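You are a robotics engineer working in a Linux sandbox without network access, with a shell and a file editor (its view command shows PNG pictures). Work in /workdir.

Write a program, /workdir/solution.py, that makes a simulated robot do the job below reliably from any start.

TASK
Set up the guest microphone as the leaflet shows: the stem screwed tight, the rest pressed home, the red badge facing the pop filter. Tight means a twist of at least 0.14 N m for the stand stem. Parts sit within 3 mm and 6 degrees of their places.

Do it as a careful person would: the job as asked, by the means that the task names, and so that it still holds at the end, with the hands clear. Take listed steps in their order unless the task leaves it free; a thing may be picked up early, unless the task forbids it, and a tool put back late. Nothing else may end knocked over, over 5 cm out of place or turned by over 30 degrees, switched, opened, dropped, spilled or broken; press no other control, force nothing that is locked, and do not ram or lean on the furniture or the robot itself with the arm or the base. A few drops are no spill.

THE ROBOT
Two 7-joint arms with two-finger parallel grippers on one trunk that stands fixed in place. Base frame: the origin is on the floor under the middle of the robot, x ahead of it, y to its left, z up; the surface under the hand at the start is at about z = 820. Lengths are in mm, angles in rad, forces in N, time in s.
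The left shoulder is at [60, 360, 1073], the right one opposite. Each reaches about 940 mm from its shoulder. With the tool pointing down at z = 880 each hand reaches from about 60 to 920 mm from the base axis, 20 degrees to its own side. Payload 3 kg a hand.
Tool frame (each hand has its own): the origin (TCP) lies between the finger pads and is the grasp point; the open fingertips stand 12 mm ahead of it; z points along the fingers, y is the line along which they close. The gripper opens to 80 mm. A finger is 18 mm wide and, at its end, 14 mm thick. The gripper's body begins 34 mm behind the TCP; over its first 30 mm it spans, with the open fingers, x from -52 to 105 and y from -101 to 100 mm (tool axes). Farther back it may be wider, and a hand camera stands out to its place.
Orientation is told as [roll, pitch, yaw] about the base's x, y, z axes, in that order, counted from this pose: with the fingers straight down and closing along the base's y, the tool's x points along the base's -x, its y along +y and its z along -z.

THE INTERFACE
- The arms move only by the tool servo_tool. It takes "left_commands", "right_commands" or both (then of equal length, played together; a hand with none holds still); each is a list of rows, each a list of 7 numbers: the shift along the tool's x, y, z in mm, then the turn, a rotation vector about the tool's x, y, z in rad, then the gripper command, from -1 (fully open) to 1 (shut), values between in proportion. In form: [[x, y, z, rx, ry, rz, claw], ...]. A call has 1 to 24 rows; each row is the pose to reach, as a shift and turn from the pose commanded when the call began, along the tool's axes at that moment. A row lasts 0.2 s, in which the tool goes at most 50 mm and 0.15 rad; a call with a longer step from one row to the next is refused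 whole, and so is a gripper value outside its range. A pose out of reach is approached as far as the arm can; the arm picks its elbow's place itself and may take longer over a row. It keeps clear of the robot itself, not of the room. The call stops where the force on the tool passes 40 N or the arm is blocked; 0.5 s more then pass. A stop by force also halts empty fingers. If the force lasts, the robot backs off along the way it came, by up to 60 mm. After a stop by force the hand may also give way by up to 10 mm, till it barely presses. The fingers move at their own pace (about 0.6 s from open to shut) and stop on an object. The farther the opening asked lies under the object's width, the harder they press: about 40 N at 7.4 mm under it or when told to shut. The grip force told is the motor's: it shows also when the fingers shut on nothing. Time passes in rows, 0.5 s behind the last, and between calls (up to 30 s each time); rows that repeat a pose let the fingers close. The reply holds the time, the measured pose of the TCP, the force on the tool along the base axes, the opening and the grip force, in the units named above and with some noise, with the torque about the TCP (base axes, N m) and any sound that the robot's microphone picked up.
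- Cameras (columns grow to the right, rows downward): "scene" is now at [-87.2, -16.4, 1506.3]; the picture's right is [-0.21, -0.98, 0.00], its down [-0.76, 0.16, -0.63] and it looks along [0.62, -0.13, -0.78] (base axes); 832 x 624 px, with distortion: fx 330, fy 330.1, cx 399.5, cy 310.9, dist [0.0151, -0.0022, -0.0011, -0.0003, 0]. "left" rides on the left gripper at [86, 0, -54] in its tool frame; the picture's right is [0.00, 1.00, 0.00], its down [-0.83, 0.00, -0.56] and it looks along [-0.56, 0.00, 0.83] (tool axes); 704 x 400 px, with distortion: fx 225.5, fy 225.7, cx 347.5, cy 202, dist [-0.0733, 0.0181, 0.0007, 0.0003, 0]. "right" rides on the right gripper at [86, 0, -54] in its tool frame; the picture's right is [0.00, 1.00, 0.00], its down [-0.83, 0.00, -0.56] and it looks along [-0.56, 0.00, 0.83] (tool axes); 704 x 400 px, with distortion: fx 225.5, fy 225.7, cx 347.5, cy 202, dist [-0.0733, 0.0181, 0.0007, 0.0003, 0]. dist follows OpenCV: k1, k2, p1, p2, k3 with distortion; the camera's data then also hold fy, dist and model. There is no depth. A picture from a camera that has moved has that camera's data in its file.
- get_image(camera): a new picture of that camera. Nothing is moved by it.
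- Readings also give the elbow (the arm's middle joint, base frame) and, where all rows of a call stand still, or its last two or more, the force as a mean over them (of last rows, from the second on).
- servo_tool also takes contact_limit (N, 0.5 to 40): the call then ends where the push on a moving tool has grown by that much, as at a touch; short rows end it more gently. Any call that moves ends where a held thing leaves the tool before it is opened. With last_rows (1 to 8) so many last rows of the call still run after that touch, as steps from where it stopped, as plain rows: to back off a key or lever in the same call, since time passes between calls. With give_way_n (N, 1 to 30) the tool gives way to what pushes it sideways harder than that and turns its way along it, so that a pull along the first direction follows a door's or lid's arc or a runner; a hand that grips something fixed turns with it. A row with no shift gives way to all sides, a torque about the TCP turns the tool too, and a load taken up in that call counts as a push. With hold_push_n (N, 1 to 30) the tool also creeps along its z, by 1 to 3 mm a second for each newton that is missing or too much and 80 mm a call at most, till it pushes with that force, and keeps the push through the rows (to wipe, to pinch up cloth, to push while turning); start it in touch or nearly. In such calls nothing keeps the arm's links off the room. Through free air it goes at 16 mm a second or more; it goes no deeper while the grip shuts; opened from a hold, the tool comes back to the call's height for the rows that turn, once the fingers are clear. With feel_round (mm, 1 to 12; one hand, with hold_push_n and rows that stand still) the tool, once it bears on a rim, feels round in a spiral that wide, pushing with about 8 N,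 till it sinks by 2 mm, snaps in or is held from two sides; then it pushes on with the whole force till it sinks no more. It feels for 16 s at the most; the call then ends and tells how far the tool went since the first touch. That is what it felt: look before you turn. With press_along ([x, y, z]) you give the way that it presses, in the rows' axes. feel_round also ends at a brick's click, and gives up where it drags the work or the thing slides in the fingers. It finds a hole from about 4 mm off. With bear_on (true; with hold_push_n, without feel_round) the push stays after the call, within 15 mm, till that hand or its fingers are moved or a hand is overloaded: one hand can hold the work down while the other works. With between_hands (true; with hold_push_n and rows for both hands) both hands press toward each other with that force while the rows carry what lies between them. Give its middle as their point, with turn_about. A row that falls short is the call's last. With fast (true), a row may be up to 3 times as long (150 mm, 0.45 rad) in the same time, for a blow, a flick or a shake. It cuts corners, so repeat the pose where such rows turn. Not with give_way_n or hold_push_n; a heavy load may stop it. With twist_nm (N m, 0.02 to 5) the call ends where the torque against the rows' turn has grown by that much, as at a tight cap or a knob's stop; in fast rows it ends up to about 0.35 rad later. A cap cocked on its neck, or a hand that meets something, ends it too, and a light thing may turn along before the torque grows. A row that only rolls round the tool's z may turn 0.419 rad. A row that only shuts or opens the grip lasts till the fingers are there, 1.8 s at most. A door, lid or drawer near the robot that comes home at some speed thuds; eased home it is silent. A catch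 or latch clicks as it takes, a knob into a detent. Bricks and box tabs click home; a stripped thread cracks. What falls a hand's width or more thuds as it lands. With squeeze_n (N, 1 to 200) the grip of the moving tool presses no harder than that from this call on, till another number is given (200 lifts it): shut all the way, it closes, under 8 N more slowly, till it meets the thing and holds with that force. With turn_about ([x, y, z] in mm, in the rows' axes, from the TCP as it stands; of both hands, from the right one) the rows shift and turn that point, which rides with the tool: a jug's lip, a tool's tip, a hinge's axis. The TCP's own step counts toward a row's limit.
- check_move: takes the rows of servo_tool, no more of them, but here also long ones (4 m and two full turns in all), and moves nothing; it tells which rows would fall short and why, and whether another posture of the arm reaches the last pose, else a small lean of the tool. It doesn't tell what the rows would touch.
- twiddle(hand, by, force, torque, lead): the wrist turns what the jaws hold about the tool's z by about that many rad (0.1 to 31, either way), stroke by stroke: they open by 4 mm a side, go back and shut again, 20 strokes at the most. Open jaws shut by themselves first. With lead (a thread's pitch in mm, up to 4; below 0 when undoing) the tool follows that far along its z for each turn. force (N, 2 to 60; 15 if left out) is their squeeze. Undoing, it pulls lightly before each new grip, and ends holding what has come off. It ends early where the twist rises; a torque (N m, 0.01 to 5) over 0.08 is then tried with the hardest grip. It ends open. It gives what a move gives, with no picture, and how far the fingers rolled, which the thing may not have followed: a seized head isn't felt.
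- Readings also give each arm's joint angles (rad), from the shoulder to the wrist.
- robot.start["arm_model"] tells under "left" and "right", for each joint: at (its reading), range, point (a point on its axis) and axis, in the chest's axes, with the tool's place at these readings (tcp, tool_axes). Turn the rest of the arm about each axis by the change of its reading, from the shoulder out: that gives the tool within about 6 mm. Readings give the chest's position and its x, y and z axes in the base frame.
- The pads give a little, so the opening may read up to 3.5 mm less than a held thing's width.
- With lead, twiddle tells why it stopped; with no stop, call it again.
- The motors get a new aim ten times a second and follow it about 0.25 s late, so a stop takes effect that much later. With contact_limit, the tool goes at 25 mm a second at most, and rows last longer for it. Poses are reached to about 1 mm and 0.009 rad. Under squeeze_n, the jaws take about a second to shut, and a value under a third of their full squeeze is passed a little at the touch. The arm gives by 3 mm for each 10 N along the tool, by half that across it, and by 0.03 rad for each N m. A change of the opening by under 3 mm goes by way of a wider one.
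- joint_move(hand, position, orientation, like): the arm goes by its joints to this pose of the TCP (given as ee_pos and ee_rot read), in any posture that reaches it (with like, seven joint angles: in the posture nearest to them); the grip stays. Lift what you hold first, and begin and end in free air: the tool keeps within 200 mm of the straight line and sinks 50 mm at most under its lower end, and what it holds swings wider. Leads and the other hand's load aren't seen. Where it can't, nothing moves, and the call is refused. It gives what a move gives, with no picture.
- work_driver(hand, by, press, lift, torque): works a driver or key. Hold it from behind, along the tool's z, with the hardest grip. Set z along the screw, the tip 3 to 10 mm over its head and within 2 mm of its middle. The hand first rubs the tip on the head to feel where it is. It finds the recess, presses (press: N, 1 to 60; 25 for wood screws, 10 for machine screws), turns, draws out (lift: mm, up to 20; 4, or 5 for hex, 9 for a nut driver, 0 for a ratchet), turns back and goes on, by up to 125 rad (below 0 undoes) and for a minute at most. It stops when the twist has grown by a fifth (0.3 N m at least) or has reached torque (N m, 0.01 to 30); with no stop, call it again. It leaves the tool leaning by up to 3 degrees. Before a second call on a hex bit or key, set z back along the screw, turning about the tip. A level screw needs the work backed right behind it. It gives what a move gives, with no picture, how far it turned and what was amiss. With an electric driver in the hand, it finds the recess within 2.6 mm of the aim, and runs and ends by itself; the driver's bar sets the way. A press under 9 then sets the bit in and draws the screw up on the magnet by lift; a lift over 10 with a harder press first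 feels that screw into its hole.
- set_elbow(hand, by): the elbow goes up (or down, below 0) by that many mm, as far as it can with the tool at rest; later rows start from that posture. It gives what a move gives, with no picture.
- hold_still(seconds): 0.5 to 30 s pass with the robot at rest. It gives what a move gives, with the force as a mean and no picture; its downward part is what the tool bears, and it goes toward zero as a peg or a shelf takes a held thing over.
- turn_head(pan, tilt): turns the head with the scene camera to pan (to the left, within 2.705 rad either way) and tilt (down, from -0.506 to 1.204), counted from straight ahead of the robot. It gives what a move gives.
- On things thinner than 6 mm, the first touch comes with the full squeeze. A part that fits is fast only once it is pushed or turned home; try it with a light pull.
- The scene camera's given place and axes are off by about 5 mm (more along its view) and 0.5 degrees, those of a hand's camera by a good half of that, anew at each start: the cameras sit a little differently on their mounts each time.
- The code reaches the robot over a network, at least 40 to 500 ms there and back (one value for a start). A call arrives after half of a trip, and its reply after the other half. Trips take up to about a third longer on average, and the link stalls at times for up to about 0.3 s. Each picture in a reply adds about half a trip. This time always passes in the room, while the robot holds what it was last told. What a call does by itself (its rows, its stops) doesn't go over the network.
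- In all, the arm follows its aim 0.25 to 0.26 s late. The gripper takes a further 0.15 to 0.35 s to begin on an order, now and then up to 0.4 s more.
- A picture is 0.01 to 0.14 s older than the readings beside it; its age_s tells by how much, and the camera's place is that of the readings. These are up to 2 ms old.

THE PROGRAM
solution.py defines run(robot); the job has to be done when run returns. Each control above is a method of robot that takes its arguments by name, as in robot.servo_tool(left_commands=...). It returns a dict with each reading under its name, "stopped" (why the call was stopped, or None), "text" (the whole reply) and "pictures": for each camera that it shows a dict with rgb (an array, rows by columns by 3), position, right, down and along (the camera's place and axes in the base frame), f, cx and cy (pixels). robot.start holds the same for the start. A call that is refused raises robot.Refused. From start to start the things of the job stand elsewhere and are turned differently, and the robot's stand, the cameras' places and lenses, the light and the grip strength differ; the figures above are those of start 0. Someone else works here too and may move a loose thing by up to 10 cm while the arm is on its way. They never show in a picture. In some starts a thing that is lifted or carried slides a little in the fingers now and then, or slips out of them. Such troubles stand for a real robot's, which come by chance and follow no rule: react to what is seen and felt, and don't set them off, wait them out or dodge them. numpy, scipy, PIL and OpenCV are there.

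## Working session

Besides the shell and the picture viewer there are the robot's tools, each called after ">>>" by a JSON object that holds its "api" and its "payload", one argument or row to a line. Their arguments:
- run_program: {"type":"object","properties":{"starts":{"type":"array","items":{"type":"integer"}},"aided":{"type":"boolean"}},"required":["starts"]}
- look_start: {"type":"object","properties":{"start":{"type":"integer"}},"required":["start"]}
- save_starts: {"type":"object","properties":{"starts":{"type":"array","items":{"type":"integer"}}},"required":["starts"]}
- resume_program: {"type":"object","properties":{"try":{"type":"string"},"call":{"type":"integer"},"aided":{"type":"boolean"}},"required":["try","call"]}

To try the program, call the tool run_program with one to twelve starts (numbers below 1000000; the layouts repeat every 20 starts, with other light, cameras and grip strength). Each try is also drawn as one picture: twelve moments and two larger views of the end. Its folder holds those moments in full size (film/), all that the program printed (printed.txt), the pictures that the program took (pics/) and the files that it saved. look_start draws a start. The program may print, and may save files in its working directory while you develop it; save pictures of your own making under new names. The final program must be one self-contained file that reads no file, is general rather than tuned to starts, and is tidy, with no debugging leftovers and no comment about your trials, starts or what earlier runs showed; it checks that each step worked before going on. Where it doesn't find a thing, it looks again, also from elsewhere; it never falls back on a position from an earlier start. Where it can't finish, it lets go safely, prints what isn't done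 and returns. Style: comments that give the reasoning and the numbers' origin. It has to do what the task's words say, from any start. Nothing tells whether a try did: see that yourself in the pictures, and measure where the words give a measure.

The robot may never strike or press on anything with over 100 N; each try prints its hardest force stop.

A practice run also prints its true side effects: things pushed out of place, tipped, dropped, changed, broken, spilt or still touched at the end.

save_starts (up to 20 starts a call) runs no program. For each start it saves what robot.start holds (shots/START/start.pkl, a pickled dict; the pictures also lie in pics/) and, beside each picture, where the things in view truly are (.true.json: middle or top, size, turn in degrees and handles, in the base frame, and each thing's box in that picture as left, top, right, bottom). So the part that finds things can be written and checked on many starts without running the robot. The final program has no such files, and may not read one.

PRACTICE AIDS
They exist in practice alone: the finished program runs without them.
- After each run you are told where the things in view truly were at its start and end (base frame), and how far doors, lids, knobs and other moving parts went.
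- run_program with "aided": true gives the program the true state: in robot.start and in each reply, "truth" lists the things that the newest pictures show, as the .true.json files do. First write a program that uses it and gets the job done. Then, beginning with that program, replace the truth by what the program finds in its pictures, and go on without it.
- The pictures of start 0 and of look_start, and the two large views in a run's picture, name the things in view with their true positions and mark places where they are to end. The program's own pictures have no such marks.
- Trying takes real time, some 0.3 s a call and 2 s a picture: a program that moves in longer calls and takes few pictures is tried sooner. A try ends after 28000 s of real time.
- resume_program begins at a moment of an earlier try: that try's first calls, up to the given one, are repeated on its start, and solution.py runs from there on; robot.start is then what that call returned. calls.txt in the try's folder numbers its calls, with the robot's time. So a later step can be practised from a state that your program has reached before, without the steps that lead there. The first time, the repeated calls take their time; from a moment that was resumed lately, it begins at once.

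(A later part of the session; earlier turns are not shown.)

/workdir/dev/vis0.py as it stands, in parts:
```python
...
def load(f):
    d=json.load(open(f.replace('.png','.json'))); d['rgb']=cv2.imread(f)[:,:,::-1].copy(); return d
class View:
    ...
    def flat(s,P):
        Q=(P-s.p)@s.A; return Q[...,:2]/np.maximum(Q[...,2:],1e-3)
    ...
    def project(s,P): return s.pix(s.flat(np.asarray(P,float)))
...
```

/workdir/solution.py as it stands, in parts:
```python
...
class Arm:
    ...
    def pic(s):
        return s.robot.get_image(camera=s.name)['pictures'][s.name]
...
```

```bash
cd /workdir && cat runs/009_start3/printed.txt | cut -c1-420 | head -30; cat dev/e5.py | head -40; python3 - <<'E'
import pickle
st=pickle.load(open('shots/0/start.pkl','rb'))
print(st['arm_model']['right'])
print({k:(v if k!='rgb' else v.shape) for k,v in st['pictures']['right'].items()})
print(st['text'])
E
```

```text
twiddle t=171.6 [469.3 -65.2 887.2] rpy [ 0.    0.   61.31] w 38.7 g 0.1 F [-0.1 -0.9 -0.3] T [-0.01 -0.05  0.01] | fingers rolled: 6.039 strokes: 4 stopped: the twist at the wrist rose to the torque asked for
   truth {'name': 'stand stem', 'centre': [469.0, -65.0, 882.0], 'size': [25.0, 25.0, 71.0], 'yaw': -116.0, 'tilt': 0, 'foot_top_z': [846.0, 917.0]}
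   truth {'name': 'microphone foot', 'centre': [469.0, -65.0, 845.0], 'size': [144.0, 144.0, 50.0], 'yaw': -90.0, 'tilt': 0, 'foot_top_z': [820.0, 870.0]}
{'stopped': None, 'time': 173.7, 'head pan, tilt': [-0.017, 0.88], 'pictures': {}}
grip t=178.8 [470.6 -65.2 887. ] rpy [ 0.   -0.11  0.11] w 24.7 g 42.2 F [ 0.1 -2.7 -0.2] T [-0.04 -0.02 -0.02] | 
twist t=180.3 [470.6 -65.2 887. ] rpy [ 0.   -0.11  0.  ] w 24.7 g 41.7 F [ 0.8 -1.  -0.5] T [0.02 0.01 0.2 ] | 
twist t=181.8 [470.6 -65.2 887. ] rpy [ 0.   -0.11 -0.69] w 24.7 g 41.6 F [-0.8 -0.5  0.9] T [0.   0.03 0.15] | 
twist t=183.3 [470.6 -65.2 887. ] rpy [ 0.   -0.11 -1.09] w 24.7 g 42.3 F [-0.9 -2.8 -0.2] T [ 0.04 -0.04  0.22] | 
   truth {'name': 'stand stem', 'centre': [470.0, -65.0, 882.0], 'size': [25.0, 25.0, 71.0], 'yaw': -117.0, 'tilt': 0, 'foot_top_z': [846.0, 917.0]}
   truth {'name': 'microphone foot', 'centre': [470.0, -65.0, 845.0], 'size': [144.0, 144.0, 50.0], 'yaw': -90.0, 'tilt': 0, 'foot_top_z': [820.0, 870.0]}
def tr(A,name):
    for t in A.last.get('truth',[]):
        if t['name']==name: print('   truth',t)
def run(robot):
    L, A = Arm(robot,'left'), Arm(robot,'right')
    A.move([470,-65,A.p[2]],R_of([0,0,0]),fine=1)
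    for i in range(2):
        A.read(robot.twiddle(hand='right',by=20,force=20,torque=0.2,lead=1.5)); A.brief('twiddle'); A.pic(); A.read(robot.hold_still(seconds=0.5)); tr(A,'stand stem'); tr(A,'microphone foot')
        print({k:v for k,v in A.last.items() if not k.startswith(('left','right','text','truth','chest'))})
        break
    A.move([470,-65,A.p[2]],R_of([0,0,0]),fine=1)
    A.grip(0); A.brief('grip')
    for i in range(8):
        A.servo([[0,0,0,0,0,0.01,1]]*3); A.brief('twist')
        if abs(A.T[2])>0.2: break
    A.grip(50); A.pic();  A.read(robot.hold_still(seconds=0.5)); tr(A,'stand stem'); tr(A,'microphone foot')
{'at': [0.03299, -0.62657, -0.0089, 2.59443, -0.00576, 1.17373, 0.02793], 'range': [[-2.86234, 2.86234], [-1.72788, 1.72788], [-2.86234, 2.86234], [0.10472, 3.03687], [-2.86234, 2.86234], [-0.57596, 3.12414], [-3.64774, 2.07694]], 'point': [[60.0, -360.0, 0.0], [60.0, -360.0, 0.0], [-125.2, -366.1, 256.0], [-58.4, -364.6, 304.4], [327.5, -354.3, 231.9], [327.5, -354.3, 231.9], [415.5, -351.9, 124.9]], 'axis': [[0.0, 0.0, 1.0], [-0.0329, 0.9995, 0.0], [-0.586, -0.0193, 0.8101], [-0.0257, 0.9997, 0.0052], [0.9218, 0.0257, -0.3868], [-0.0279, 0.9996, 0.0], [-0.0002, 0.0, -1.0]], 'slides': [False, False, False, False, False, False, False], 'tcp': [415.5, -351.9, 24.9], 'tool_axes': [[-1.0, -0.0001, 0.0002], [-0.0001, 1.0, 0.0], [-0.0002, 0.0, -1.0]]}
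{'position': array([ 327.4, -353.2, 1152.5]), 'right': array([-1.e-04,  1.e+00,  5.e-04]), 'down': array([ 8.263e-01, -2.000e-04,  5.632e-01]), 'along': array([ 5.632e-01,  4.000e-04, -8.263e-01]), 'f': 225.5, 'cx': 347.5, 'cy': 202.0, 'fy': 225.7, 'dist': array([-0.0733,  0.0181,  0.0007,  0.0003,  0.    ]), 'model': 'radial', 'age_s': 0.022, 'rgb': (400, 704, 3)}
time: 0.0
left_ee_pos: [529.0, -1.6, 1137.8]
left_ee_rot: [0.0, 0.0, 0.0]
left_ft_force: [0.9, -0.8, 0.2]
left_ft_torque: [0.0, -0.01, 0.03]
left_grip_width: 80.1
left_gripper_force: 0.1
left_joint angles: [0.539, 0.099, 0.124, 1.773, -0.012, 1.271, 0.665]
left_elbow: [150.1, 294.1, 1377.4]
right_ee_pos: [415.5, -351.9, 1098.0]
right_ee_rot: [0.0, 0.0, 0.0]
right_ft_force: [0.0, 0.0, 0.0]
right_ft_torque: [0.01, 0.01, -0.01]
right_grip_width: 79.8
right_gripper_force: 0.0
right_joint angles: [0.033, -0.627, -0.009, 2.595, -0.005, 1.175, 0.028]
right_elbow: [-60.2, -365.4, 1375.5]
chest position: [-0.0, -0.2, 1073.1]
chest axes: [[1.0, 0.0, 0.0], [0.0, 1.0, 0.0], [0.0, 0.0, 1.0]]
head pan, tilt: [-0.211, 0.887]
```

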